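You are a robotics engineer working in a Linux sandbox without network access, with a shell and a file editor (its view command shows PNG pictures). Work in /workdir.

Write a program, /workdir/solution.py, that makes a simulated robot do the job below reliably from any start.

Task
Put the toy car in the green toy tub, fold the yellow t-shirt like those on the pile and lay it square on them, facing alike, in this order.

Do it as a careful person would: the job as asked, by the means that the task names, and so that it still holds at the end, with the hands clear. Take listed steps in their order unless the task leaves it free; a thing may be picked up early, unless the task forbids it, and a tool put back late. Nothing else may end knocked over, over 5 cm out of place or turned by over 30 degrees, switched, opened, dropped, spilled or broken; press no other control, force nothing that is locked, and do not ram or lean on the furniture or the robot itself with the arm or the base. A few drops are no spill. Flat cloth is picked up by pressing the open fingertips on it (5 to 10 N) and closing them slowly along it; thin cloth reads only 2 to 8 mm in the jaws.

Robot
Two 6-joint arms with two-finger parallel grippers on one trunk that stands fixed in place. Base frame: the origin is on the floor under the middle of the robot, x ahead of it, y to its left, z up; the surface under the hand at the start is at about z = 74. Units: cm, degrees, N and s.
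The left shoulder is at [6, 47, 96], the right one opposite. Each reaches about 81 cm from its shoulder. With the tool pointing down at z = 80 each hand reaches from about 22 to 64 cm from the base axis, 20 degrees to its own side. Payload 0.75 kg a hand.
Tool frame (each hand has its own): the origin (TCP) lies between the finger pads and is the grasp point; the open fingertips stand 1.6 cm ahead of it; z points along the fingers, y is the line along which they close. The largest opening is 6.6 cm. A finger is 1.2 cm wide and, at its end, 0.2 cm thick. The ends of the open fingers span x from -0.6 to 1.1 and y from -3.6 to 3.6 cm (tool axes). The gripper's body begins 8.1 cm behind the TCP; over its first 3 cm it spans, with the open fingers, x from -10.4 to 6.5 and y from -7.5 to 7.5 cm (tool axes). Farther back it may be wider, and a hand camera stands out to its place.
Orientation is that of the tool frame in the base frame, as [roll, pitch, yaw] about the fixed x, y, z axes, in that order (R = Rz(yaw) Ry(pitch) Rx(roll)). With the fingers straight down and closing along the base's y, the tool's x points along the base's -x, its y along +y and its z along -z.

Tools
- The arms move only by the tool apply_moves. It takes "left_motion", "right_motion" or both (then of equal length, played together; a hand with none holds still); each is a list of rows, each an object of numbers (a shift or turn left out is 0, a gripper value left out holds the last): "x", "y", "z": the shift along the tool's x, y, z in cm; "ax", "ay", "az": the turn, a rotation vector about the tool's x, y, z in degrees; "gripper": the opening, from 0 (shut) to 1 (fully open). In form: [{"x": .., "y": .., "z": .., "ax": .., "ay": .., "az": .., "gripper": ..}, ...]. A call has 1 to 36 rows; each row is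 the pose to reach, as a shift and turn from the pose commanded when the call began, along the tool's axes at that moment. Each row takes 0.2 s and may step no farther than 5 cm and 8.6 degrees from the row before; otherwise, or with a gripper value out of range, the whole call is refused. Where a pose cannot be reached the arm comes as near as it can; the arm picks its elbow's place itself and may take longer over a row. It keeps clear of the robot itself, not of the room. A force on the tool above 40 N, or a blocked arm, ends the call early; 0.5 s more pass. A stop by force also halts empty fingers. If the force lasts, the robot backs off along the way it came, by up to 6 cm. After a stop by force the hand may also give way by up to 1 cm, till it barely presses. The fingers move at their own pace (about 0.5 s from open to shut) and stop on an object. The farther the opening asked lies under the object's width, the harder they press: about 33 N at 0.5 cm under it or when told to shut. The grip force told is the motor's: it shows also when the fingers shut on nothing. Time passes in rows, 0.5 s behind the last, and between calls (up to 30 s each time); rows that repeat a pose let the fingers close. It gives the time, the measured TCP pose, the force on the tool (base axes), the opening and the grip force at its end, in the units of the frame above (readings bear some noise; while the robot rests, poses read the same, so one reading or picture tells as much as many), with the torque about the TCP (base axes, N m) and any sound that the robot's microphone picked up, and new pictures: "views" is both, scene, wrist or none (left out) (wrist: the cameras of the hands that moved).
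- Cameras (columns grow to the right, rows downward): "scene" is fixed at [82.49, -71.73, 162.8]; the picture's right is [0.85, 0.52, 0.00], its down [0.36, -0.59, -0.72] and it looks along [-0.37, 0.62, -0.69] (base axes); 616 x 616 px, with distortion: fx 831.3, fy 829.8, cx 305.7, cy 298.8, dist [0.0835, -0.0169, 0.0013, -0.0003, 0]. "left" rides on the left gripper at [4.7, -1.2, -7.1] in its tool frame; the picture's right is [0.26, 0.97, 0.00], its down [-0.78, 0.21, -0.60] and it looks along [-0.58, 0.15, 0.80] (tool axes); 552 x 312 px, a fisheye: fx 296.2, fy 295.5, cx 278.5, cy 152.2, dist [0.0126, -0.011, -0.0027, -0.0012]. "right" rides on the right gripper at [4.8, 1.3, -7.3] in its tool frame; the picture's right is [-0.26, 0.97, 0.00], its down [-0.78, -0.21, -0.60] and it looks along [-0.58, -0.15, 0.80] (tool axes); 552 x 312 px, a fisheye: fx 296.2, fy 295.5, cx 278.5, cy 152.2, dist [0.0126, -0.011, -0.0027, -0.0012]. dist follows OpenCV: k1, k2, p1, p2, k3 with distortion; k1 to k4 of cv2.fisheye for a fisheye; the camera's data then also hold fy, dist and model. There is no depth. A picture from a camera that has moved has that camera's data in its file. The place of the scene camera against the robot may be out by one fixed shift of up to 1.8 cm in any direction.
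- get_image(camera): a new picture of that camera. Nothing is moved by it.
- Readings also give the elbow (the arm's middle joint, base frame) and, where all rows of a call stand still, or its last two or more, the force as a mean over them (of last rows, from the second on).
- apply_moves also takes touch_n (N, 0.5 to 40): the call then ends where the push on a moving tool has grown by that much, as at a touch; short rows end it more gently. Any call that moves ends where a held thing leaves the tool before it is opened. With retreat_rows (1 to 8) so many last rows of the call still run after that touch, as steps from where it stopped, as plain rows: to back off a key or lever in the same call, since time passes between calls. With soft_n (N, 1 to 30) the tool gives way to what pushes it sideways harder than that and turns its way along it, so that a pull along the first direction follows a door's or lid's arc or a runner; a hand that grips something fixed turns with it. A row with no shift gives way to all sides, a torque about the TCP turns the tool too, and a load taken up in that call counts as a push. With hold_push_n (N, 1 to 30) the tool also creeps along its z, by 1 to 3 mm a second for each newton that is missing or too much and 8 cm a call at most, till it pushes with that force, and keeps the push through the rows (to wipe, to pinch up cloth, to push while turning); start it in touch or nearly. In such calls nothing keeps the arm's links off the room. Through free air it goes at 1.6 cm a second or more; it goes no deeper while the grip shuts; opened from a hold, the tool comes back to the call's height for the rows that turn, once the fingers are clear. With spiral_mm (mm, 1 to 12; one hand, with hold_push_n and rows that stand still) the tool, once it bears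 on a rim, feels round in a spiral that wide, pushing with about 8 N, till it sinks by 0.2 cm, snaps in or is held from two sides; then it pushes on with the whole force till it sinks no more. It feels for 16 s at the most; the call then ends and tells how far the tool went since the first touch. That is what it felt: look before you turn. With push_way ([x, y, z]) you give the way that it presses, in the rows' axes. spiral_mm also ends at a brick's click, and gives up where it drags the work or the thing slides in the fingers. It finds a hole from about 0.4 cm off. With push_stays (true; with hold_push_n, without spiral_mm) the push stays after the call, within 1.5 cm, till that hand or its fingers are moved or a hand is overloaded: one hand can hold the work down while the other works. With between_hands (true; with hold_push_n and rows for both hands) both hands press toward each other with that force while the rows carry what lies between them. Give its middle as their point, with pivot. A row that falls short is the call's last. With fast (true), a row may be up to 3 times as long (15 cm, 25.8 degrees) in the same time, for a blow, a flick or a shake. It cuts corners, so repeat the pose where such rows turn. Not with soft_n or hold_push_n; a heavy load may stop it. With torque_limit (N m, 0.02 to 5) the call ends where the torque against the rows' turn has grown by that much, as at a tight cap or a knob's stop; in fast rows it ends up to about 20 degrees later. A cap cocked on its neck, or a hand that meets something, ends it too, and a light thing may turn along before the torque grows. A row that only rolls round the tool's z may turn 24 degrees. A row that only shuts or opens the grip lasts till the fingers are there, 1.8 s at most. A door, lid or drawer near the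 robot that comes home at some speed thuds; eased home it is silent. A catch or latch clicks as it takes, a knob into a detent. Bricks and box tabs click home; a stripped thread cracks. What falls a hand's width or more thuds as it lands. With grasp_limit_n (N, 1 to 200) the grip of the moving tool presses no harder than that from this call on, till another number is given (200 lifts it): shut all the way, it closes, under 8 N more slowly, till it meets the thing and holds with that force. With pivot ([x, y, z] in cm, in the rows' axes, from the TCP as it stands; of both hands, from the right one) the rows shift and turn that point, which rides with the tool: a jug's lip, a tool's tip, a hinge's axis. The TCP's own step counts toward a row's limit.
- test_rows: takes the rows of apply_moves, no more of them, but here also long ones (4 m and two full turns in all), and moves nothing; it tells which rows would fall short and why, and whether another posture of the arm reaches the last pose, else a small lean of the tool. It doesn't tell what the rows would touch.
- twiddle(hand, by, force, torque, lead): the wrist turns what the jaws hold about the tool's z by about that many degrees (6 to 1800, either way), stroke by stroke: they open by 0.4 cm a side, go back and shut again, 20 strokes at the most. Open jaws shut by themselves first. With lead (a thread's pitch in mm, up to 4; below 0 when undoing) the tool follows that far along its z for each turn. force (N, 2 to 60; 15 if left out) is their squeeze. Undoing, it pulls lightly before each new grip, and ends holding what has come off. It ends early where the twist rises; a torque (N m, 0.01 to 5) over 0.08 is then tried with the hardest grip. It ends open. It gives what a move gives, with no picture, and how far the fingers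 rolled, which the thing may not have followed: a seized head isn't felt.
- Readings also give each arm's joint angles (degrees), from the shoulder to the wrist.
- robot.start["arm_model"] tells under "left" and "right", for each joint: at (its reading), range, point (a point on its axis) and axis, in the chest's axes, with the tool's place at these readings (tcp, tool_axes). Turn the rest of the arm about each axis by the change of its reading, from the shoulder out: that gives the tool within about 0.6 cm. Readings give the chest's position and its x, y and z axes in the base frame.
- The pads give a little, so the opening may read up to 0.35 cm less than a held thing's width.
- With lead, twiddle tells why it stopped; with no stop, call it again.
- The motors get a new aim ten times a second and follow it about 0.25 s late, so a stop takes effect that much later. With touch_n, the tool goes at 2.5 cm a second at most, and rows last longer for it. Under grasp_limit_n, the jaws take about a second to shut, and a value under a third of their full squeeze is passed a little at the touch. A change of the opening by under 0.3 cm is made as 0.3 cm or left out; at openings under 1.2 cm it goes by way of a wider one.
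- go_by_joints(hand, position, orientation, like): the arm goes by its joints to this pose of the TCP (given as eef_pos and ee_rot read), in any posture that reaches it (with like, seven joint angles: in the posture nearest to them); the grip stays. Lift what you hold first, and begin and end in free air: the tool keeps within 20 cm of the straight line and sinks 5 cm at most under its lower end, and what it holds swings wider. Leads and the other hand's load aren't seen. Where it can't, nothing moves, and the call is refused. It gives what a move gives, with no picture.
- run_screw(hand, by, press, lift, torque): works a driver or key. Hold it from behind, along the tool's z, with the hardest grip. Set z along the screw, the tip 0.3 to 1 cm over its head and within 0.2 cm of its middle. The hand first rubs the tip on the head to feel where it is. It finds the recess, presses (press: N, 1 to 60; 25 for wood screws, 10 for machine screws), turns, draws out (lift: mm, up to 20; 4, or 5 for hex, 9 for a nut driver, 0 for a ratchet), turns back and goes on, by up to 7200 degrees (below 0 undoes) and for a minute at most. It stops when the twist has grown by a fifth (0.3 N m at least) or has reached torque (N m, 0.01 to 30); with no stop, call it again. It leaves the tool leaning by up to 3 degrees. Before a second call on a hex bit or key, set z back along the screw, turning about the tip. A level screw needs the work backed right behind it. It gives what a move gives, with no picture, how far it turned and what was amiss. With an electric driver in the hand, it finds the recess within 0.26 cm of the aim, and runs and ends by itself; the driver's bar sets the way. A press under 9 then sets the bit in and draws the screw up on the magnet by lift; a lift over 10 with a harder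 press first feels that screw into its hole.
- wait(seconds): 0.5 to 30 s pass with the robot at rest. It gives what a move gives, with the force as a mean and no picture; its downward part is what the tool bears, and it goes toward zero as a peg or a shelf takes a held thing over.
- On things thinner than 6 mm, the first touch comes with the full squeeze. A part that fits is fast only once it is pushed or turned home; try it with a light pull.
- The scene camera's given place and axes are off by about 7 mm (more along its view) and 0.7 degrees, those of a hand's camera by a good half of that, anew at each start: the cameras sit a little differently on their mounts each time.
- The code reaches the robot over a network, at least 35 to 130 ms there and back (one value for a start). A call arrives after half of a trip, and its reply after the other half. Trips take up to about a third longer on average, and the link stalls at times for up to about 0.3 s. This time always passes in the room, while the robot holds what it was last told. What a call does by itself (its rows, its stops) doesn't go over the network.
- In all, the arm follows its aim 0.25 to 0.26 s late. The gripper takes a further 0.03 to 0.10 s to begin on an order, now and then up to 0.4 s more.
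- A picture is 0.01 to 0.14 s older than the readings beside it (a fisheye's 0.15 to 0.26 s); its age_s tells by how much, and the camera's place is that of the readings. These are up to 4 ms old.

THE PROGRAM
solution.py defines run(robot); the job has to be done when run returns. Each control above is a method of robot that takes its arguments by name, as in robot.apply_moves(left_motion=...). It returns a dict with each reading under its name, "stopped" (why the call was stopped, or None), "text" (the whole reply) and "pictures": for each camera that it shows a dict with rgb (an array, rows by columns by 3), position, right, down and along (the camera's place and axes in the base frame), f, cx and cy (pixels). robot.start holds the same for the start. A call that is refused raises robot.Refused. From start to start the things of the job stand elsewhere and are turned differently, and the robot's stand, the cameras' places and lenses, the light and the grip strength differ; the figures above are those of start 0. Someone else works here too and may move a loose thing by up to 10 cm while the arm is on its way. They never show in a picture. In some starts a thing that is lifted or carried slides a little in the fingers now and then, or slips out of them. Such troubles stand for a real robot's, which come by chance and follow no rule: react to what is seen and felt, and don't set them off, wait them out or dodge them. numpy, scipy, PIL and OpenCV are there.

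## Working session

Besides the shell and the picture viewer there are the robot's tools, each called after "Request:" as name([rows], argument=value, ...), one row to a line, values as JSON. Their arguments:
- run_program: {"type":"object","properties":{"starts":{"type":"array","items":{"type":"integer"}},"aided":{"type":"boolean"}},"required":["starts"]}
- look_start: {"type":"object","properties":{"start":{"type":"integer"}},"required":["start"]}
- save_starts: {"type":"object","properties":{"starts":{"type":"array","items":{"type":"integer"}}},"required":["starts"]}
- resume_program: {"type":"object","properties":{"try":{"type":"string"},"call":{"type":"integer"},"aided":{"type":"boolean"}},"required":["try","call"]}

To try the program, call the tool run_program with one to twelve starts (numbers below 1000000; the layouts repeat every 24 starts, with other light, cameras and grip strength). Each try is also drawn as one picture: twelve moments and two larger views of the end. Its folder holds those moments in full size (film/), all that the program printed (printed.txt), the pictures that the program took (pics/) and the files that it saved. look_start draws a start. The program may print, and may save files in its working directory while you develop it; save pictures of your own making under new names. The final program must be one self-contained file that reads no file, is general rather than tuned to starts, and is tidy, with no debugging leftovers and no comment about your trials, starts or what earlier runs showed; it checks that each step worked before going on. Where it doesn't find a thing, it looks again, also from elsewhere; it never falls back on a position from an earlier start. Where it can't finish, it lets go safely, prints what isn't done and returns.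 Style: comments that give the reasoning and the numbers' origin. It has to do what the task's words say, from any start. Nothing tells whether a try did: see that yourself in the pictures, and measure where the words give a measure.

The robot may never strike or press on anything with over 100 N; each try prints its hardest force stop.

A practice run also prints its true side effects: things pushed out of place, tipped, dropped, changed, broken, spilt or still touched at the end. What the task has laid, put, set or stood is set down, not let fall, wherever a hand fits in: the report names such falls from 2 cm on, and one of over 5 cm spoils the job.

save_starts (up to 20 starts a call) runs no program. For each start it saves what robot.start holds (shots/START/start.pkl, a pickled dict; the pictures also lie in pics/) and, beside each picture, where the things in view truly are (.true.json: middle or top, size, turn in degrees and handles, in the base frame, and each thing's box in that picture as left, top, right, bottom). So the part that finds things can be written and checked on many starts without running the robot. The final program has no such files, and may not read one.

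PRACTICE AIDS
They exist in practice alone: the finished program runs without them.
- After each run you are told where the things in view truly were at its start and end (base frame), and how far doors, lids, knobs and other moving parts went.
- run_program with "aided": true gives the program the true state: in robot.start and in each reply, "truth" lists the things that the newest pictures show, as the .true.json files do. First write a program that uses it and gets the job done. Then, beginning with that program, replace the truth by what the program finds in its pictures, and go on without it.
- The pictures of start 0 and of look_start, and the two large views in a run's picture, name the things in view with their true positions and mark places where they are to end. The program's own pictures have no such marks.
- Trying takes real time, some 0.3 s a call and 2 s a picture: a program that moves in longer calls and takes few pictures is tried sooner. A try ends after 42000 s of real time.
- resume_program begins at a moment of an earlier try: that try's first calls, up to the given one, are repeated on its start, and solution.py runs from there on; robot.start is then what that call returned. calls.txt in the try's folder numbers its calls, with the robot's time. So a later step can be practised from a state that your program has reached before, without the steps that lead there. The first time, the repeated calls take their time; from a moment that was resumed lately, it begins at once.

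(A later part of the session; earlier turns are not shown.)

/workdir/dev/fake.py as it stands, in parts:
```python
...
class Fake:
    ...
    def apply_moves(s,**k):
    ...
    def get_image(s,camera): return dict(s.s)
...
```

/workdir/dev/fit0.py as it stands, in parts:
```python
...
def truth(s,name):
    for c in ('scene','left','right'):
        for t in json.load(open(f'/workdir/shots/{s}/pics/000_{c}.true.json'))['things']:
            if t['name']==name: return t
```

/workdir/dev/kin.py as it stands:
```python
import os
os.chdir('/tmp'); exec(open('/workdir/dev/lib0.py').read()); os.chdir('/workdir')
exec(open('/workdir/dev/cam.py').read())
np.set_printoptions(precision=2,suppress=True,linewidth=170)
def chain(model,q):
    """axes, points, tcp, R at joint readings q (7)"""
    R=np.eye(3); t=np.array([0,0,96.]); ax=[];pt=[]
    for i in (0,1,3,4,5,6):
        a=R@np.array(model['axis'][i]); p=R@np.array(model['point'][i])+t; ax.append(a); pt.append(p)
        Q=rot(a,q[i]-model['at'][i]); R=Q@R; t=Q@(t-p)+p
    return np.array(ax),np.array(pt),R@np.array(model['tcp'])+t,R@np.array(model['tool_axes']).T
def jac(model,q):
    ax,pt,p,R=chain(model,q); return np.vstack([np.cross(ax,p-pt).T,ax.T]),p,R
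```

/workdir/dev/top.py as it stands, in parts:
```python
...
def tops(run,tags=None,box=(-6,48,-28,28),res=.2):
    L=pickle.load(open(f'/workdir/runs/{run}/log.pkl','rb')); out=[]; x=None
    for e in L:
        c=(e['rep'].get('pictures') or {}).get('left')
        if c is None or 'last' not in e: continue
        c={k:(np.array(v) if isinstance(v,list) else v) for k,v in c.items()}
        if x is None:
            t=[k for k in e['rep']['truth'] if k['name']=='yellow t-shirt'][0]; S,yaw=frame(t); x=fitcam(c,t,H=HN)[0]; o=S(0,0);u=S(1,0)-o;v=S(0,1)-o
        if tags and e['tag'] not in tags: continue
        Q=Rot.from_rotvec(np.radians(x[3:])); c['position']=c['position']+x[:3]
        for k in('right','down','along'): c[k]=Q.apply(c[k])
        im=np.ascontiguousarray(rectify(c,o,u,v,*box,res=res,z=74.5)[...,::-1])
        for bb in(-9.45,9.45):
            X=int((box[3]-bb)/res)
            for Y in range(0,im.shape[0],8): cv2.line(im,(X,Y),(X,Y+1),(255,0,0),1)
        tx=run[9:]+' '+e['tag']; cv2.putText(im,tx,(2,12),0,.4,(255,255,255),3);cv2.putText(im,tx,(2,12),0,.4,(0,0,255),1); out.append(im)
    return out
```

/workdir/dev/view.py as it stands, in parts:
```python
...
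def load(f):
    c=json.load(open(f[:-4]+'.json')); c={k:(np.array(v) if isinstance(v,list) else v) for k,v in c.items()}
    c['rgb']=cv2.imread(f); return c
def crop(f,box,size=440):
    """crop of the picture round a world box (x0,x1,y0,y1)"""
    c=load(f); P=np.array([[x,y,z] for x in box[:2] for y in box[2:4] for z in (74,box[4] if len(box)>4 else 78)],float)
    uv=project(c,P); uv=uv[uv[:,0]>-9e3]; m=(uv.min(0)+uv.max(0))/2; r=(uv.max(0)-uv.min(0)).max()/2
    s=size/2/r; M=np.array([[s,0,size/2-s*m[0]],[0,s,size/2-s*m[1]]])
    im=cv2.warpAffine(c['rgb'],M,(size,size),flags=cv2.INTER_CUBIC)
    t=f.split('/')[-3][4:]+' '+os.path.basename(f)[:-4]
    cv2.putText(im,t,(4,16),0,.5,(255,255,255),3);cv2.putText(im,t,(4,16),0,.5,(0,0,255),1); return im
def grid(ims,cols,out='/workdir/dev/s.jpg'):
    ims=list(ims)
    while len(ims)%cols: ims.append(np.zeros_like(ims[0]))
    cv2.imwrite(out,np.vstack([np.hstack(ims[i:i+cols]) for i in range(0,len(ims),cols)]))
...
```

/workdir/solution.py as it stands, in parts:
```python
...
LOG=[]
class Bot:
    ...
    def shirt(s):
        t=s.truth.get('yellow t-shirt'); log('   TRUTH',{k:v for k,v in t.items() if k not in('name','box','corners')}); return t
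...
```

```bash
mkdir -p /workdir/dev/src; cd /workdir/dev/src; cat > a_geometry.py <<'E'
"""Put the toy car in the tub, fold the yellow t-shirt and lay it on the pile.

The left hand moves the car. The right hand does all the cloth work, since it alone
reaches both the shirt and the pile. The shirt lies face down, so its sides and then
its hem are folded onto its back, and the packet is turned over on its way to the pile.
Lengths are in cm and angles in degrees.
"""
import cv2
import numpy as np
from scipy.optimize import least_squares
from scipy.spatial.transform import Rotation

UP = np.array([0.0, 0.0, 1.0])
TABLE = 74.0        # height of the work top, from the robot's description
TIP = 1.6           # the fingertips stand this far ahead of the TCP
JAWS = 6.6          # the largest opening


class Unfinished(Exception):
    """A step could not be done; the message tells why."""


# ---------------------------------------------------------------- geometry

def unit(vector):
    vector = np.asarray(vector, float)
    return vector / np.linalg.norm(vector)


def wrap(angle, period=360.0):
    return (angle + period / 2) % period - period / 2


def heading(yaw):
    return np.array([np.cos(np.radians(yaw)), np.sin(np.radians(yaw)), 0.0])


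def azimuth(vector):
    return np.degrees(np.arctan2(vector[1], vector[0]))


def turned(rotvec):
    return Rotation.from_rotvec(rotvec).as_matrix()


def spin(axis, angle):
    return turned(unit(axis) * np.radians(angle))


def tool(yaw, lean=0.0, roll=0.0):
    """Tool axes with the fingers down and the jaws closing across the azimuth `yaw`.

    `lean` points the fingers toward that azimuth, `roll` toward its left.
    """
    return spin(UP, yaw) @ spin([1, 0, 0], roll) @ spin([0, -1, 0], lean) @ np.diag([-1.0, 1.0, -1.0])


class Frame:
    """A flat frame on the table: `a` runs along the azimuth `yaw`, `b` to its left."""

    def __init__(self, origin, yaw):
        self.origin = np.array(origin[:2], float)
        self.yaw = wrap(yaw)
        self.ahead, self.left = heading(yaw), heading(yaw + 90)
        self.axes = np.array([self.ahead[:2], self.left[:2]])

    def at(self, a, b, z=TABLE):
        return np.append(self.origin + np.array([a, b]) @ self.axes, z)

    def local(self, points):
        return (np.asarray(points)[..., :2] - self.origin) @ self.axes.T

    def moved(self, a, b, turn=0.0):
        return Frame(self.at(a, b), self.yaw + turn)


def mirrored(half):
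    """The closed outline, counter-clockwise, whose left half (b >= 0) is given from near to far."""
    half = np.array(half, float)
    return np.vstack([half * [1, -1], half[::-1]])


def segments(chain):
    """Starts, spans and outward normals of the pieces of a counter-clockwise chain of points."""
    starts, spans = chain[:-1], np.diff(chain, axis=0)
    real = np.linalg.norm(spans, axis=1) > 1e-6
    starts, spans = starts[real], spans[real]
    return starts, spans, spans[:, ::-1] * [1, -1] / np.linalg.norm(spans, axis=1)[:, None]


def nearest_pieces(chain, points, normals):
    """For each edge point: distance to the nearest piece that faces its way, that piece's
    normal, and the offset along this normal."""
    starts, spans, outward = segments(chain)
    offsets = points[:, None] - starts
    share = np.clip((offsets * spans).sum(2) / (spans ** 2).sum(1), 0, 1)
    distance = np.linalg.norm(offsets - share[..., None] * spans, axis=2)
    distance[normals @ outward.T < 0.7] += 100.0        # over 45 degrees apart: another edge
    rows, piece = np.arange(len(points)), distance.argmin(1)
    return distance[rows, piece], outward[piece], (offsets[rows, piece] * outward[piece]).sum(1)


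def register(chain, edge, frame, gate=5.0):
    """Shift and turn `frame` until `chain` lies on the seen edge.

    Returns the frame and the share of the chain's length that has seen edge on it.
    """
    points, normals = edge
    if len(points) < 10:
        return frame, 0.0
    middle = chain.mean(0)
    for reach in np.geomspace(gate, 0.8, 12):           # narrow the gate as the fit settles
        local = frame.local(points)
        distance, outward, offset = nearest_pieces(chain, local, normals @ frame.axes.T)
        weight = (distance < reach) / (1 + (2 * offset / reach) ** 2)
        lever = local - middle
        slopes = np.c_[outward, lever[:, 0] * outward[:, 1] - lever[:, 1] * outward[:, 0]]
        damping = np.diag([2.0, 2.0, 100.0])            # what no edge shows stays as it was
        a, b, turn = np.linalg.solve(slopes.T * weight @ slopes + damping, slopes.T @ (weight * offset))
        frame = frame.moved(*(middle + [a, b]), np.degrees(turn)).moved(*-middle)
    starts, spans, _ = segments(chain)
    marks = np.vstack([start + span * np.arange(0, 1, 0.5 / np.linalg.norm(span))[:, None]
                       for start, span in zip(starts, spans)])
    gaps = np.linalg.norm(marks[:, None] - frame.local(points), axis=2).min(1)
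    return frame, float((gaps < 0.8).mean())

E
cat > b_arm.py <<'E'

# ---------------------------------------------------------------- arms

class Arm:
    """One arm. Poses are (fingertip point, tool axes) as they truly are in the room.

    The readings come from the motors and are some degrees off. `fault` holds the offsets of
    the six joints, the hand camera's shift and turn on its mount, and a shift of the whole
    arm; `calibrate` finds them, and every pose is converted with them.
    """

    # How large these faults are expected to be. The wrist's are the "2 to 6 degrees" of the
    # robot's description; the others keep the fingertips within its "some millimetres".
    spread = np.array([0.7, 0.7, 1.0, 2.5, 3.0, 3.0] + [0.3] * 3 + [0.4] * 3 + [0.35, 0.35, 0.7])

    def __init__(self, robot, side):
        self.robot, self.side, self.reply = robot, side, robot.start
        model = robot.start["arm_model"][side]
        joints = np.array(model["point"], float)
        self.shoulder = joints[1] + robot.start["chest position"]
        self.upper = np.linalg.norm(joints[3] - joints[1])
        self.fore = np.linalg.norm(joints[5] - joints[3])
        self.hand = np.linalg.norm(model["tcp"] - joints[5]) + TIP
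        self.fault = np.zeros(15)
        self.aim = self.reading()       # rows count from the commanded pose, so keep track of it
        self.grip = 1.0
        tip, axes = self.aim
        self.lens = axes.T @ (robot.start["pictures"][side]["position"] - tip)
        # The joints' offsets leave the fingertips about right in the middle of the work space.
        middle = np.array([45.0, self.shoulder[1] / 2, 85.0])
        _, hinges, pivots = self.posture(middle, tool(0))
        self.neutral = np.cross(hinges, middle - pivots).T

    # -- kinematics

    def posture(self, tip, axes):
        """(span to the wrist, forearm roll, wrist pitch, hand roll), joint axes, points on them."""
        wrist = tip - self.hand * axes[:, 2]
        out = wrist - self.shoulder
        span = np.linalg.norm(out)
        level = unit(out * [1, 1, 0])
        across = np.cross(UP, level)
        cosine = (self.upper ** 2 + span ** 2 - self.fore ** 2) / (2 * self.upper * span)
        rise = np.arcsin(out[2] / span) + np.arccos(np.clip(cosine, -1, 1))
        elbow = self.shoulder + self.upper * (np.cos(rise) * level + np.sin(rise) * UP)
        fore, fingers = unit(wrist - elbow), axes[:, 2]
        hinge = unit(np.cross(fore, fingers) + 1e-9 * across)
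        angles = np.degrees([np.arctan2(np.cross(across, hinge) @ fore, across @ hinge),
                             np.arccos(np.clip(fore @ fingers, -1, 1)),
                             np.arctan2(np.cross(hinge, axes[:, 1]) @ fingers, hinge @ axes[:, 1])])
        return ((span, *angles), np.array([UP, across, across, fore, hinge, fingers]),
                np.array([self.shoulder, self.shoulder, elbow, wrist, wrist, wrist]))

    def gain(self, pose, camera=None):
        """The matrix from `fault` to the shift and turn of the fingertips, or of the camera."""
        _, hinges, pivots = self.posture(*pose)
        point = pose[0] if camera is None else camera
        gain = np.zeros((6, 15))
        gain[:3, :6] = np.radians(np.cross(hinges, point - pivots).T - self.neutral)
        gain[3:, :6] = np.radians(hinges.T)
        gain[:3, 12:] = np.eye(3)
        if camera is not None:
            gain[:3, 6:9], gain[3:, 9:12] = pose[1], np.radians(pose[1])
        return gain

    def convert(self, pose, sign):
        """From a pose as read to the true one (sign 1), or back (sign -1)."""
        error = sign * self.gain(pose) @ self.fault
        return pose[0] + error[:3], turned(error[3:]) @ pose[1]

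    def reaches(self, tip, axes, span=58.0):
        """Whether the pose is well inside the joints' ranges. The arm is 60.6 long to the
        wrist; near that stretch it sags, and its reckoned force nears the 40 N stop."""
        (length, fore_roll, pitch, hand_roll), _, _ = self.posture(*self.convert((tip, axes), -1))
        return 14 < length < span and 12 < pitch < 118 and abs(fore_roll) < 140 and abs(hand_roll) < 165

    def stance(self, tip, yaw, roll=0.0):
        """The pose at `tip`, leaning from or toward the shoulder no more than the reach asks."""
        across = heading(azimuth(tip - self.shoulder) - 90)
        for lean in sorted(range(-44, 80, 2), key=abs):
            axes = spin(across, lean) @ tool(yaw, 0, roll)
            if self.reaches(tip, axes):
                return tip, axes
        raise Unfinished("the %s hand doesn't reach %s" % (self.side, np.round(tip)))

    def level_stance(self, tip, yaw):
        """As `stance`, with both fingertips at one height; if need be the jaws give up some of
        their yaw for it. Beyond 45 degrees of lean the gripper's body would near the table."""
        radial = wrap(azimuth(tip - self.shoulder) - yaw, 180)
        for share in np.linspace(0, 1, 5):
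            for lean in sorted(range(-44, 45, 2), key=abs):
                axes = tool(yaw + share * radial, lean)
                if self.reaches(tip, axes, 58 + share):
                    return tip, axes
        raise Unfinished("the %s hand doesn't reach %s" % (self.side, np.round(tip)))

    # -- readings

    def reading(self):
        axes = Rotation.from_euler("xyz", self.reply[self.side + "_ee_rot"], degrees=True).as_matrix()
        return np.array(self.reply[self.side + "_eef_pos"], float) + TIP * axes[:, 2], axes

    def pose(self):
        return self.convert(self.reading(), 1)

    def goal(self):
        return self.convert(self.aim, 1)

    def opening(self):
        return self.reply[self.side + "_opening"]

    def squeeze(self):
        return self.reply[self.side + "_grasp_force"]

    # -- moves

    def send(self, poses, **options):
        """One call through poses given as read. Returns whether it ran to its end."""
        tip, axes = self.aim
        rows = []
        for point, turn in poses:
            shift = axes.T @ (point - tip) - TIP * (axes.T @ turn[:, 2] - UP)
            rotvec = np.degrees(Rotation.from_matrix(axes.T @ turn).as_rotvec())
            values = [*shift, *rotvec, self.grip]
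            rows.append(dict(zip(("x", "y", "z", "ax", "ay", "az", "gripper"), map(float, values))))
        self.reply = self.robot.apply_moves(**{self.side + "_motion": rows}, **options)
        dev_call(self, poses[-1], options)  #DEV
        self.aim = poses[-1]
        if self.reply["stopped"] or "out of reach" in self.reply["text"]:
            self.aim = self.reading()
            return False
        if "hold_push_n" in options:    # the aim has crept to about 0.8 under the hand
            self.aim = np.append(self.aim[0][:2], self.reading()[0][2] - 0.8), self.aim[1]
        return True

    def move(self, *poses, opening=None, step=4.0, turn=7.0, rest=0, **options):
        """Go through the poses on straight lines, by `step` cm and `turn` degrees a row at most."""
        if opening is not None:
            self.grip = min(1.0, opening / JAWS)
        rows, (tip, axes) = [], self.aim
        for pose in poses:
            to_tip, to_axes = self.convert(pose, -1)
            rotvec = Rotation.from_matrix(axes.T @ to_axes).as_rotvec()
            count = int(np.ceil(max(np.linalg.norm(to_tip - tip) / step,
                                    np.degrees(np.linalg.norm(rotvec)) / turn, 1e-6)))
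            rows += [(tip + (to_tip - tip) * k, axes @ turned(rotvec * k))
                     for k in np.arange(1, count + 1) / count]
            tip, axes = to_tip, to_axes
        rows += [(tip, axes)] * rest
        return all(self.send(rows[i:i + 36], **options) for i in range(0, len(rows), 36))

    def stay(self, rows, opening=None, **options):
        return self.move(opening=opening, rest=rows, **options)

    def pushing(self, force):
        """The options for a push straight down."""
        return dict(hold_push_n=force, push_way=[float(v) for v in self.aim[1].T @ -UP])

    def shortfall(self, tip):
        """What friction and sag have left between the fingertips and `tip`."""
        return tip - self.pose()[0]

    def travel(self, pose, opening=None):
        """Go to a pose through free air: first up, then over, then down."""
        start, end = self.goal(), pose[0]
        clear = TABLE + 10.0            # over the tub, the pile and the robot's own stand
        way = []
        if start[0][2] < clear - 1 and np.linalg.norm((end - start[0])[:2]) > 3:
            way.append(self.raised(start, clear))
        if end[2] < clear - 1 and np.linalg.norm((end - start[0])[:2]) > 3:
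            way.append(self.raised(pose, clear))
        for _ in range(3):              # friction alone can set off a force stop
            if self.move(*way, pose, opening=opening, rest=1):
                return
            way = way[-1:] if end[2] < clear - 1 else []
        raise Unfinished("the %s arm is blocked: %s" % (self.side, self.reply["stopped"]))

    def raised(self, pose, height):
        """The pose lifted to `height`, and drawn toward the shoulder if that keeps it in reach."""
        tip = np.append(pose[0][:2], height)
        inward = unit((self.shoulder - tip) * [1, 1, 0])
        back = next((d for d in range(10) if self.reaches(tip + d * inward, pose[1], 58.5)), 0)
        return tip + back * inward, pose[1]

    # -- looking

    def look(self, target, yaw, distance, slant=0.0):
        """A picture with `target` between the open fingertips, from about `distance` away and
        `slant` degrees off the vertical, or as near to that as the arm reaches."""
        sight = unit(-self.lens)
        offset = np.degrees(np.arctan2(-sight[0], sight[2]))
        wishes = sorted((nearer + 0.4 * abs(more) + 0.1 * abs(swing), nearer, more, swing)
                        for nearer in np.arange(0, distance / 3, 2)
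                        for more in range(-20, 45, 4) for swing in (0, -25, 25))
        for _, nearer, more, swing in wishes:
            axes = tool(yaw + swing, slant + more - offset)
            tip = target - axes @ sight * (distance - nearer - np.linalg.norm(self.lens))
            if tip[0] > 22 and self.reaches(tip, axes, 57.0):   # the robot's stand ends at x = 15
                self.travel((tip, axes), opening=JAWS)
                # A push leaves the commanded height uncertain; here it is seen free of load.
                self.aim = self.aim[0] + 0.5 * UP * (self.reading()[0] - self.aim[0]), self.aim[1]
                return self.picture()
        raise Unfinished("the %s hand can't look at %s" % (self.side, np.round(target)))

    def picture(self):
        reply = self.robot.get_image(camera=self.side)
        dev_picture(self, reply)  #DEV
        return self.view(reply)

    def view(self, reply):
        picture = reply["pictures"][self.side]
        return View(picture, self, self.gain(self.reading(), np.array(picture["position"])))

    def park(self):
        self.travel(self.stance(np.array([32.0, 0.8 * self.shoulder[1], TABLE + 24]), 0), opening=JAWS)


class SceneCamera:
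    """The fixed camera; `fault` is its shift (up to 1.8 + 0.7 cm) and turn (0.7 degrees)."""

    spread = np.array([1.3] * 3 + [0.6] * 3)

    def __init__(self, robot):
        self.robot, self.fault = robot, np.zeros(6)

    def picture(self):
        reply = self.robot.get_image(camera="scene")
        dev_picture(None, reply)  #DEV
        return self.view(reply)

    def view(self, reply):
        return View(reply["pictures"]["scene"], self, np.diag([1.0] * 3 + [np.radians(1)] * 3))

E
cat > c_vision.py <<'E'

# ---------------------------------------------------------------- seeing

class View:
    """A picture with its camera, placed by what its owner's `fault` is at the time of use."""

    def __init__(self, picture, owner, gain):
        self.owner, self.gain = owner, gain
        self.rgb = picture["rgb"]  #DEV
        self.told = (np.array(picture["position"], float),
                     np.array([picture[name] for name in ("right", "down", "along")], float))
        self.focal = picture["f"]
        self.matrix = np.array([[picture["f"], 0, picture["cx"]], [0, picture["fy"], picture["cy"]], [0, 0, 1.0]])
        self.dist = np.array(picture["dist"], float)
        self.fisheye = picture["model"] == "fisheye"
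        self.sort_colours(picture["rgb"])

    def sort_colours(self, rgb):
        """Sort the pixels by colour ratios, which shadows leave alone. In logarithms,
        green / blue is about 0.4 on wood and 1.0 on the shirt, red / green 0.25 on both,
        0.9 on red paint, -0.4 on the tub and -0.25 on the blue shirt."""
        red, green, blue = (cv2.GaussianBlur(rgb.astype(np.float32), (0, 0), 0.8) + 3).transpose(2, 0, 1)
        redness, yellowness = np.log(red / green), np.log(green / blue)
        bright = np.maximum(np.maximum(red, green), blue)
        warm = (redness > 0.03) & (redness < 0.5) & (bright > 50)
        values, limit = yellowness[warm & (yellowness > 0.2)], 0.68
        for _ in range(5):      # the colour cast differs, so put the limit midway between the two
            low, high = values[values < limit], values[values > limit]
            if min(len(low), len(high)) > 500:
                limit = np.clip((np.median(low) + np.median(high)) / 2, 0.56, 0.8)
        masks = {"yellow": warm & (yellowness > limit),
                 "red": (redness > 0.62) & (yellowness < 0.75) & (bright > 45),
                 "green": (redness < -0.1) & (yellowness > 0.55) & (bright > 35),
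                 "blue": (redness < -0.03) & (yellowness < -0.1) & (bright > 45)}
        self.masks = {name: cv2.morphologyEx(mask.astype(np.uint8), cv2.MORPH_OPEN, np.ones((3, 3)))
                      for name, mask in masks.items()}
        # The robot is dark grey. Where it shows, the picture tells nothing about the table.
        grey = (bright < 0.55 * np.percentile(bright, 75)) & (np.abs(redness) + np.abs(yellowness) < 0.75)
        dark = (grey | (bright < 35)) & ~(masks["blue"] & (yellowness < -0.2))
        self.hidden = cv2.morphologyEx(dark.astype(np.uint8), cv2.MORPH_OPEN, np.ones((5, 5)))
        self.hidden = cv2.dilate(self.hidden, np.ones((9, 9)))
        self.hidden[:3] = self.hidden[-3:] = self.hidden[:, :3] = self.hidden[:, -3:] = 1

    def camera(self):
        error = self.gain @ self.owner.fault
        return self.told[0] + error[:3], self.told[1] @ turned(error[3:]).T

    def rays(self, pixels):
        """Unit rays in the camera's axes."""
        pixels = np.asarray(pixels, float).reshape(-1, 1, 2)
        undistort = cv2.fisheye.undistortPoints if self.fisheye else cv2.undistortPoints
        rays = np.c_[undistort(pixels, self.matrix, self.dist)[:, 0], np.ones(len(pixels))]
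        return rays / np.linalg.norm(rays, axis=1)[:, None]

    def ground(self, rays, height):
        """Where the rays meet the level plane at `height`, and how far off that is."""
        position, axes = self.camera()
        rays = rays @ axes
        ranges = (height - position[2]) / np.minimum(rays[:, 2], -0.05)
        return position[:2] + rays[:, :2] * ranges[:, None], ranges

    def pixels(self, points):
        """Where points of the room show in the picture; far outside it if they don't."""
        position, axes = self.camera()
        local = (points.reshape(-1, 3) - position) @ axes.T
        outside = local[:, 2] < (0.4 if self.fisheye else 0.8) * np.linalg.norm(local, axis=1)
        local[outside] = UP
        project = cv2.fisheye.projectPoints if self.fisheye else cv2.projectPoints
        pixels = project(local[:, None], np.zeros(3), np.zeros(3), self.matrix, self.dist)[0][:, 0]
        pixels[outside] = -1000
        return pixels.reshape(*points.shape[:-1], 2).astype(np.float32)

    def border(self, colour):
        """Rays through the outer border of the colour's patches, and through pixels just outside it."""
        mask = self.masks[colour]
        contours = [c[:, 0] for c in cv2.findContours(mask, cv2.RETR_EXTERNAL, cv2.CHAIN_APPROX_NONE)[0]
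                    if cv2.contourArea(c) > 200]
        inner, outer = [np.zeros((0, 2))], [np.zeros((0, 2))]
        for contour in contours:
            along = np.roll(contour, -3, 0) - np.roll(contour, 3, 0) + 1e-3
            along /= np.linalg.norm(along, axis=1)[:, None]
            seen = self.hidden[contour[:, 1], contour[:, 0]] == 0
            # The border runs half a pixel outside the patch's last pixels.
            pixels = (contour + 0.5 * along[:, ::-1] * [-1, 1])[seen]
            inner.append(pixels)
            outer.append(pixels + along[seen])
        inner, outer = np.vstack(inner), np.vstack(outer)
        return (self.rays(inner), self.rays(outer)) if len(inner) else (np.zeros((0, 3)),) * 2

    def on_plane(self, border, height):
        """A border's points on the plane at `height`, their outward normals and their ranges."""
        points, ranges = self.ground(border[0], height)
        along = self.ground(border[1], height)[0] - points
        return points, along[:, ::-1] * [1, -1] / (np.linalg.norm(along, axis=1)[:, None] + 1e-9), ranges


def seen_edge(views, colour, height):
    """The colour's border in all the views, as points on a level plane and outward normals."""
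    parts = [view.on_plane(view.border(colour), height) for view in views]
    return np.vstack([part[0] for part in parts]), np.vstack([part[1] for part in parts])


class Plan:
    """The views' votes on a level grid: above 0 where the colour shows, below 0 where another does."""

    def __init__(self, views, colour, height, frame, half_size, cell):
        self.frame, self.cell = frame, cell
        self.half = np.round(np.array(half_size) / cell).astype(int)
        a, b = np.meshgrid(*(np.arange(-n, n + 1) * cell for n in self.half))
        points = np.dstack([frame.origin + np.dstack([a, b]) @ frame.axes, np.full(a.shape, height)])
        self.votes = np.zeros(a.shape, np.float32)
        for view in views:
            vote = np.where(view.masks[colour], 1, np.where(view.hidden, 0, -1)).astype(np.float32)
            self.votes += cv2.remap(vote, view.pixels(points), None, cv2.INTER_NEAREST)

    def place(self, column, row, turn):
        return self.frame.moved(*(np.array([column, row]) - self.half) * self.cell, turn)

    def patches(self, gap):
        """(frame at the middle, along the long side; length; width; area) of each patch, with
        gaps up to `gap` wide closed."""
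        kernel = cv2.getStructuringElement(cv2.MORPH_ELLIPSE, (int(gap / self.cell) | 1,) * 2)
        mask = cv2.morphologyEx((self.votes > 0).astype(np.uint8), cv2.MORPH_CLOSE, kernel)
        found = []
        for contour in cv2.findContours(mask, cv2.RETR_EXTERNAL, cv2.CHAIN_APPROX_NONE)[0]:
            middle, (length, width), turn = cv2.minAreaRect(contour)
            if width > length:
                length, width, turn = width, length, turn + 90
            found.append((self.place(*middle, turn), (length + 1) * self.cell, (width + 1) * self.cell,
                          cv2.contourArea(contour) * self.cell ** 2))
        return found

    def best_match(self, outline):
        """The frame in which the outline covers most of the colour and least of anything else."""
        middle = outline.mean(0)
        radius = int(np.linalg.norm(outline - middle, axis=1).max() / self.cell) + 2
        votes = np.where(self.votes > 0, 2.0, np.sign(self.votes)).astype(np.float32)
        best = -np.inf, None
        for turn in range(0, 360, 4):
            corners = (outline - middle) @ Frame([0, 0], turn).axes / self.cell + radius
            shape = cv2.fillPoly(np.zeros((2 * radius + 1,) * 2, np.float32), [np.round(corners).astype(np.int32)], 1)
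            _, score, _, place = cv2.minMaxLoc(cv2.filter2D(votes, -1, shape, borderType=cv2.BORDER_CONSTANT))
            if score > best[0]:
                best = score, self.place(*place, turn).moved(*-middle)
        return best[1]


def whole_table(views, colour, height, cell):
    """A plan of all that either hand can reach."""
    return Plan(views, colour, height, Frame([48, 0], 0), (40, 100), cell)


def calibrate(views, outline, frame, height):
    """Find the faults of the views' owners, and the frame of a flat yellow thing of known outline.

    Returns that frame and each view's remaining misfit in pixels.
    """
    owners = list(dict.fromkeys(view.owner for view in views))
    spread = np.concatenate([owner.spread for owner in owners])
    cuts = np.cumsum([len(owner.spread) for owner in owners])[:-1]
    borders = [(view, view.border("yellow")) for view in views]
    borders = [(view, [rays[::len(rays) // 70 + 1] for rays in border])
               for view, border in borders if len(border[0]) > 60]

    def misfits(guess):
        for owner, fault in zip(owners, np.split(guess[3:] * spread, cuts)):
            owner.fault = fault
        place, found = frame.moved(*guess[:3]), []
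        for view, border in borders:
            points, normals, ranges = view.on_plane(border, height)
            distance, _, offset = nearest_pieces(outline, place.local(points), normals @ place.axes.T)
            found.append(np.sign(offset) * distance * view.focal / ranges)
        return found

    def residuals(guess, scale):
        pixels = np.concatenate(misfits(guess))
        softened = np.sign(pixels) * scale * np.sqrt(np.log1p((pixels / scale) ** 2))
        return np.append(softened / 3, guess[3:])   # neighbouring points share their error: 3 px each

    if not borders:
        return frame, [np.inf]
    guess = np.zeros(3 + len(spread))
    for scale in (15, 5, 1.5):      # 4 degrees at the wrist are 20 px; strays are weighed down by steps
        guess = least_squares(residuals, guess, args=(scale,), max_nfev=12, ftol=1e-3).x
    return frame.moved(*guess[:3]), [float(np.median(np.abs(misfit))) for misfit in misfits(guess)]

E
cat > z_dev.py <<'E'

# ---------------------------------------------------------------- dev only
import pickle, sys
_F = open('log.txt', 'w'); TRUTH = {}; LOG = []; NOW = [0.]
def log(*a): print(*[np.round(x, 2) if isinstance(x, (float, np.floating, np.ndarray)) else x for x in a], file=_F, flush=True)
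def take(r):
    for t in r.get('truth') or []: TRUTH[t['name']] = t
def dev_call(arm, pose, options):
    r = arm.reply; h = arm.side; take(r); NOW[0] = r['time']; LOG.append(0)
    f = sys._getframe(1); names = []
    while f and len(names) < 2:
        if f.f_code.co_name not in ('send', 'move', '<genexpr>', 'stay', 'travel'): names.append(f.f_code.co_name)
        f = f.f_back
    log(len(LOG), '<'.join(names), h[0], r['time'], np.round(pose[0], 1), 'err', np.round(arm.reading()[0] - pose[0], 1), 'F', r[h + '_force'], 'op', r[h + '_opening'], r[h + '_grasp_force'],
        (r['stopped'] or '')[:80], 'REACH' if 'out of reach' in r['text'] else '')
def dev_picture(arm, r): take(r); LOG.append(0)
def dev_top(name, view, frame, box=(-6, 50, -28, 28), z=74.5, res=.16, marks=()):
    A, B = np.meshgrid(np.arange(box[1], box[0], -res), np.arange(box[3], box[2], -res), indexing='ij')
    P = np.dstack([frame.origin + np.dstack([A, B]) @ frame.axes, np.full(A.shape, z)])
    im = np.ascontiguousarray(cv2.remap(view.rgb, view.pixels(P), None, cv2.INTER_CUBIC)[..., ::-1])
    for a, b in marks: cv2.circle(im, (int((box[3] - b) / res), int((box[1] - a) / res)), 1, (255, 0, 255), -1)
    cv2.imwrite('top_%03d_%s.png' % (len(LOG), name), im)
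def dev_truth(name, frame=None):
    t = TRUTH.get(name)
    if t: log('  TRUTH', name, {k: v for k, v in t.items() if k not in ('name', 'box', 'size', 'foot_top_z')})
    if t and frame is not None and 'neck' in t: log('  TRUTH local', 'neck', frame.local(t['neck']), 'own', frame.local(t.get('own_corners', t['corners'])).round(1).tolist())
E
cat > /workdir/dev/build.py <<'E'
import glob,sys,re
final='final' in sys.argv
fs=sorted(glob.glob('/workdir/dev/src/*.py')); out=''
for f in fs:
    if final and f.endswith('z_dev.py'): continue
    out+=open(f).read()
if final: out=''.join(l for l in out.splitlines(True) if not l.rstrip().endswith('#DEV')); out=out.rstrip()+'\n'
open('/workdir/solution.py' if 'tmp' not in sys.argv else '/tmp/sol.py','w').write(out)
E
cat > /tmp/t.py <<'E'
import os,pickle,time; os.chdir('/tmp'); os.system('python3 /workdir/dev/build.py tmp'); exec(open('/tmp/sol.py').read())
HALF=[(0,0),(0,16.62),(26.4,16.6),(24.9,20.5),(34.3,26.4),(39.85,16.7),(44.3,6.3),(45.1,5.45),(43.8,2.9),(43.55,0)]; OUT=mirrored(HALF)
class R: pass
for s in (22,3,10,5):
    L=pickle.load(open(f'/workdir/runs/007_start{s}/log.pkl','rb')); r=R(); r.start=L[0]['rep']
    arms={h:Arm(r,h) for h in('left','right')}; sc=SceneCamera(r); t0=time.time()
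    V=[sc.view(r.start)]+[a.view(r.start) for a in arms.values()]
    f=whole_table(V,'yellow',74.3,1.).best_match(OUT)
    t=[k for k in r.start['truth'] if k['name']=='yellow t-shirt'][0]; c=np.array(t['own_corners'])[:,:2]; o=(c[0]+c[1])/2; T=Frame(o,azimuth(np.array(t['neck'][:2])-o))
    print(s,'rough',T.local(f.at(22,0)).round(1),round(f.yaw-T.yaw,1),round(time.time()-t0,1))
    n={'left':0,'right':0}
    for e in L[1:]:
        for h,a in arms.items():
            if h in (e['rep'].get('pictures') or {}) and h+'_eef_pos' in e['rep'] and e['rep'][h+'_eef_pos'][2]>95:
                a.reply=e['rep']; v=a.view(e['rep'])
                if len(v.border('yellow')[0])>250 and n[h]<4: V.append(v); n[h]+=1
    f,m=calibrate(V,OUT,f,74.25)
    print('  fine',T.local(f.at(22,0)).round(1),round(f.yaw-T.yaw,1),np.round(m,1),n,round(time.time()-t0,1)); print('  ',arms['right'].fault.round(1),sc.fault.round(1))
E
python3 /tmp/t.py
```

```text
22 rough [19.6 -1.2] -3.0 0.3
  fine [21.8 -0.6] -0.5 [0.3 0.2 0.4 0.4 0.4 0.4 0.6 0.7 0.4 0.9] {'left': 3, 'right': 4} 1.4
   [-0.4  0.  -0.7 -0.1 -1.9 -0.8  0.1  0.  -0.1  0.2  0.1 -0.  -0.2 -0.1
  0.2] [ 1.   0.7 -0.3  0.2  0.   0.5]
3 rough [21.7 -1. ] 1.0 0.2
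  fine [22.1  0.2] 0.2 [0.4 0.3 0.4 0.5 0.4 2.9 0.7 0.5 0.4 0.6 0.4] {'left': 4, 'right': 4} 1.4
   [-0.4  0.5  0.   1.9  3.4 -2.2 -0.   0.1 -0.1 -0.5 -0.3 -0.1 -0.1 -0.2
  0.3] [ 0.8  0.  -0.2  0.6  0.2  0.4]
10 rough [23.2  1.4] -2.3 0.2
  fine [21.8  0.1] -0.1 [0.4 0.3 0.4 0.4 0.4 0.3 0.3 0.6 0.6 0.5] {'left': 3, 'right': 4} 1.3
   [ 0.3  0.1 -0.8 -1.4  3.8  2.6  0.4  0.2 -0.4 -0.  -0.2  0.  -0.  -0.3
  0. ] [-0.6 -0.2  0.6  0.1  0.2 -0.2]
5 rough [23.9 -0.3] 1.0 0.2
  fine [22.3  0.2] 0.2 [0.3 0.4 0.4 0.3 0.6 0.7 0.4 0.5 0.5 0.4 0.4] {'left': 4, 'right': 4} 1.5
   [-0.5 -0.5  0.3  2.4  1.1  0.4  0.5  0.3 -0.2 -0.5 -0.3 -0.  -0.1  0.
  0.4] [ 1.2  0.9 -0.2  0.1 -0.3 -0.3]
```

```bash
cd /workdir
cat > /tmp/t.py <<'E'
import os,pickle,time,json; os.chdir('/tmp'); exec(open('/tmp/sol.py').read())
class R: pass
for s in range(24):
    r=R(); r.start=pickle.load(open(f'/workdir/shots/{s}/start.pkl','rb')); a=Arm(r,'left'); T={}
    for c in('scene','left','right'):
        for t in json.load(open(f'/workdir/shots/{s}/pics/000_{c}.true.json'))['things']: T[t['name']]=t
    car,tub=T['toy car'],T['green toy tub']; pc=np.array(car['centre'][:2]+[75.2]); pt=np.array(tub['centre'][:2]+[75.7]); best=None
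    for cost,l,ro,dy in sorted((abs(l)+2.5*abs(ro)+.7*abs(dy),l,ro,dy) for l in range(-40,41,4) for ro in range(-24,25,4) for dy in (-20,-10,0,10,20)):
        if any(a.reaches(pc,tool(car['yaw']+f,l,ro),58.5) for f in(0,180)) and any(a.reaches(pt,tool(tub['yaw']+f+dy,l,ro),58.5) for f in (0,180)): best=(l,ro,dy); break
    d=lambda p:(round(np.linalg.norm((p-a.shoulder)[:2])),round(azimuth(p-a.shoulder)))
    print(s,'car',car['centre'][:2],d(pc),car['yaw'],'tub',tub['centre'][:2],d(pt),tub['yaw'],best)
E
python3 /tmp/t.py
cat > /tmp/v.py <<'E'
exec(open('/workdir/dev/fit0.py').read()); exec(open('/workdir/dev/view.py').read())
ims=[]
for s in range(12):
    c=truth(s,'toy car')['centre']; ims.append(crop(f'/workdir/shots/{s}/pics/000_{"scene" if s%2 else "left"}.png',(c[0]-5,c[0]+5,c[1]-5,c[1]+5),200))
grid(ims,6)
E
python3 /tmp/v.py
```

```text
0 car [36.4, 4.7] (52, -54) 9.0 tub [56.8, 14.3] (60, -33) -116.0 (0, -8, 0)
1 car [44.7, 14.8] (50, -40) -85.0 tub [65.0, 18.6] (65, -26) -72.0 (-32, 0, 0)
2 car [34.1, 5.4] (50, -56) 75.0 tub [47.3, 14.6] (52, -38) -100.0 (0, 0, 0)
3 car [22.9, -3.1] (53, -71) -28.0 tub [43.2, 8.4] (54, -46) -88.0 (0, 0, 0)
4 car [31.1, 11.8] (43, -54) 154.0 tub [48.1, 13.2] (54, -39) -100.0 (0, 0, 0)
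5 car [46.3, 12.7] (53, -40) -65.0 tub [64.2, 23.7] (63, -22) -94.0 (0, -12, 0)
6 car [37.2, 13.2] (46, -47) 60.0 tub [49.0, -1.8] (65, -49) -93.0 (-28, 0, 0)
7 car [36.6, 20.1] (41, -41) 141.0 tub [49.7, 20.3] (51, -31) -97.0 (0, 0, 0)
8 car [29.4, 6.4] (47, -60) -46.0 tub [48.9, 13.0] (55, -38) -103.0 (0, 0, 0)
9 car [38.5, 17.3] (44, -42) -74.0 tub [56.8, 15.8] (60, -32) -86.0 (-8, 0, 0)
10 car [38.5, 15.0] (46, -45) -146.0 tub [54.1, 12.2] (59, -36) -96.0 (-8, 0, 0)
11 car [41.1, -6.3] (64, -57) 83.0 tub [55.3, 9.3] (62, -37) -56.0 (-20, 0, 0)
12 car [36.8, 17.9] (42, -43) -102.0 tub [49.9, 28.8] (48, -23) -71.0 (0, 0, 0)
13 car [36.4, 13.4] (45, -48) 7.0 tub [49.7, 11.8] (56, -39) -99.0 (0, 0, 0)
14 car [33.0, 9.9] (46, -54) 150.0 tub [46.3, 10.5] (54, -42) -102.0 (0, 0, 0)
15 car [33.0, 16.2] (41, -49) 123.0 tub [46.3, 15.7] (51, -38) -114.0 (0, 0, 0)
16 car [36.5, 7.2] (50, -53) 20.0 tub [56.4, 10.5] (62, -36) -89.0 (-20, 0, 0)
17 car [36.5, 15.7] (44, -46) 119.0 tub [49.0, 10.8] (56, -40) -87.0 (0, 0, 0)
18 car [37.7, 12.3] (47, -48) -46.0 tub [61.2, 23.3] (60, -23) -62.0 (-8, 0, 0)
19 car [33.2, 13.9] (43, -51) 155.0 tub [56.4, 13.9] (60, -33) -86.0 (-12, 0, 0)
20 car [41.7, 21.5] (44, -36) -153.0 tub [59.2, 24.4] (58, -23) -94.0 (0, 0, 0)
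21 car [33.4, 9.0] (47, -54) 15.0 tub [48.9, 27.4] (47, -25) -120.0 (0, 0, 0)
22 car [35.0, 0.7] (55, -58) -21.0 tub [57.2, 11.8] (62, -35) -91.0 (-20, 0, 0)
23 car [34.0, 2.9] (52, -58) 119.0 tub [49.0, 14.5] (54, -37) -65.0 (0, 0, 0)
```

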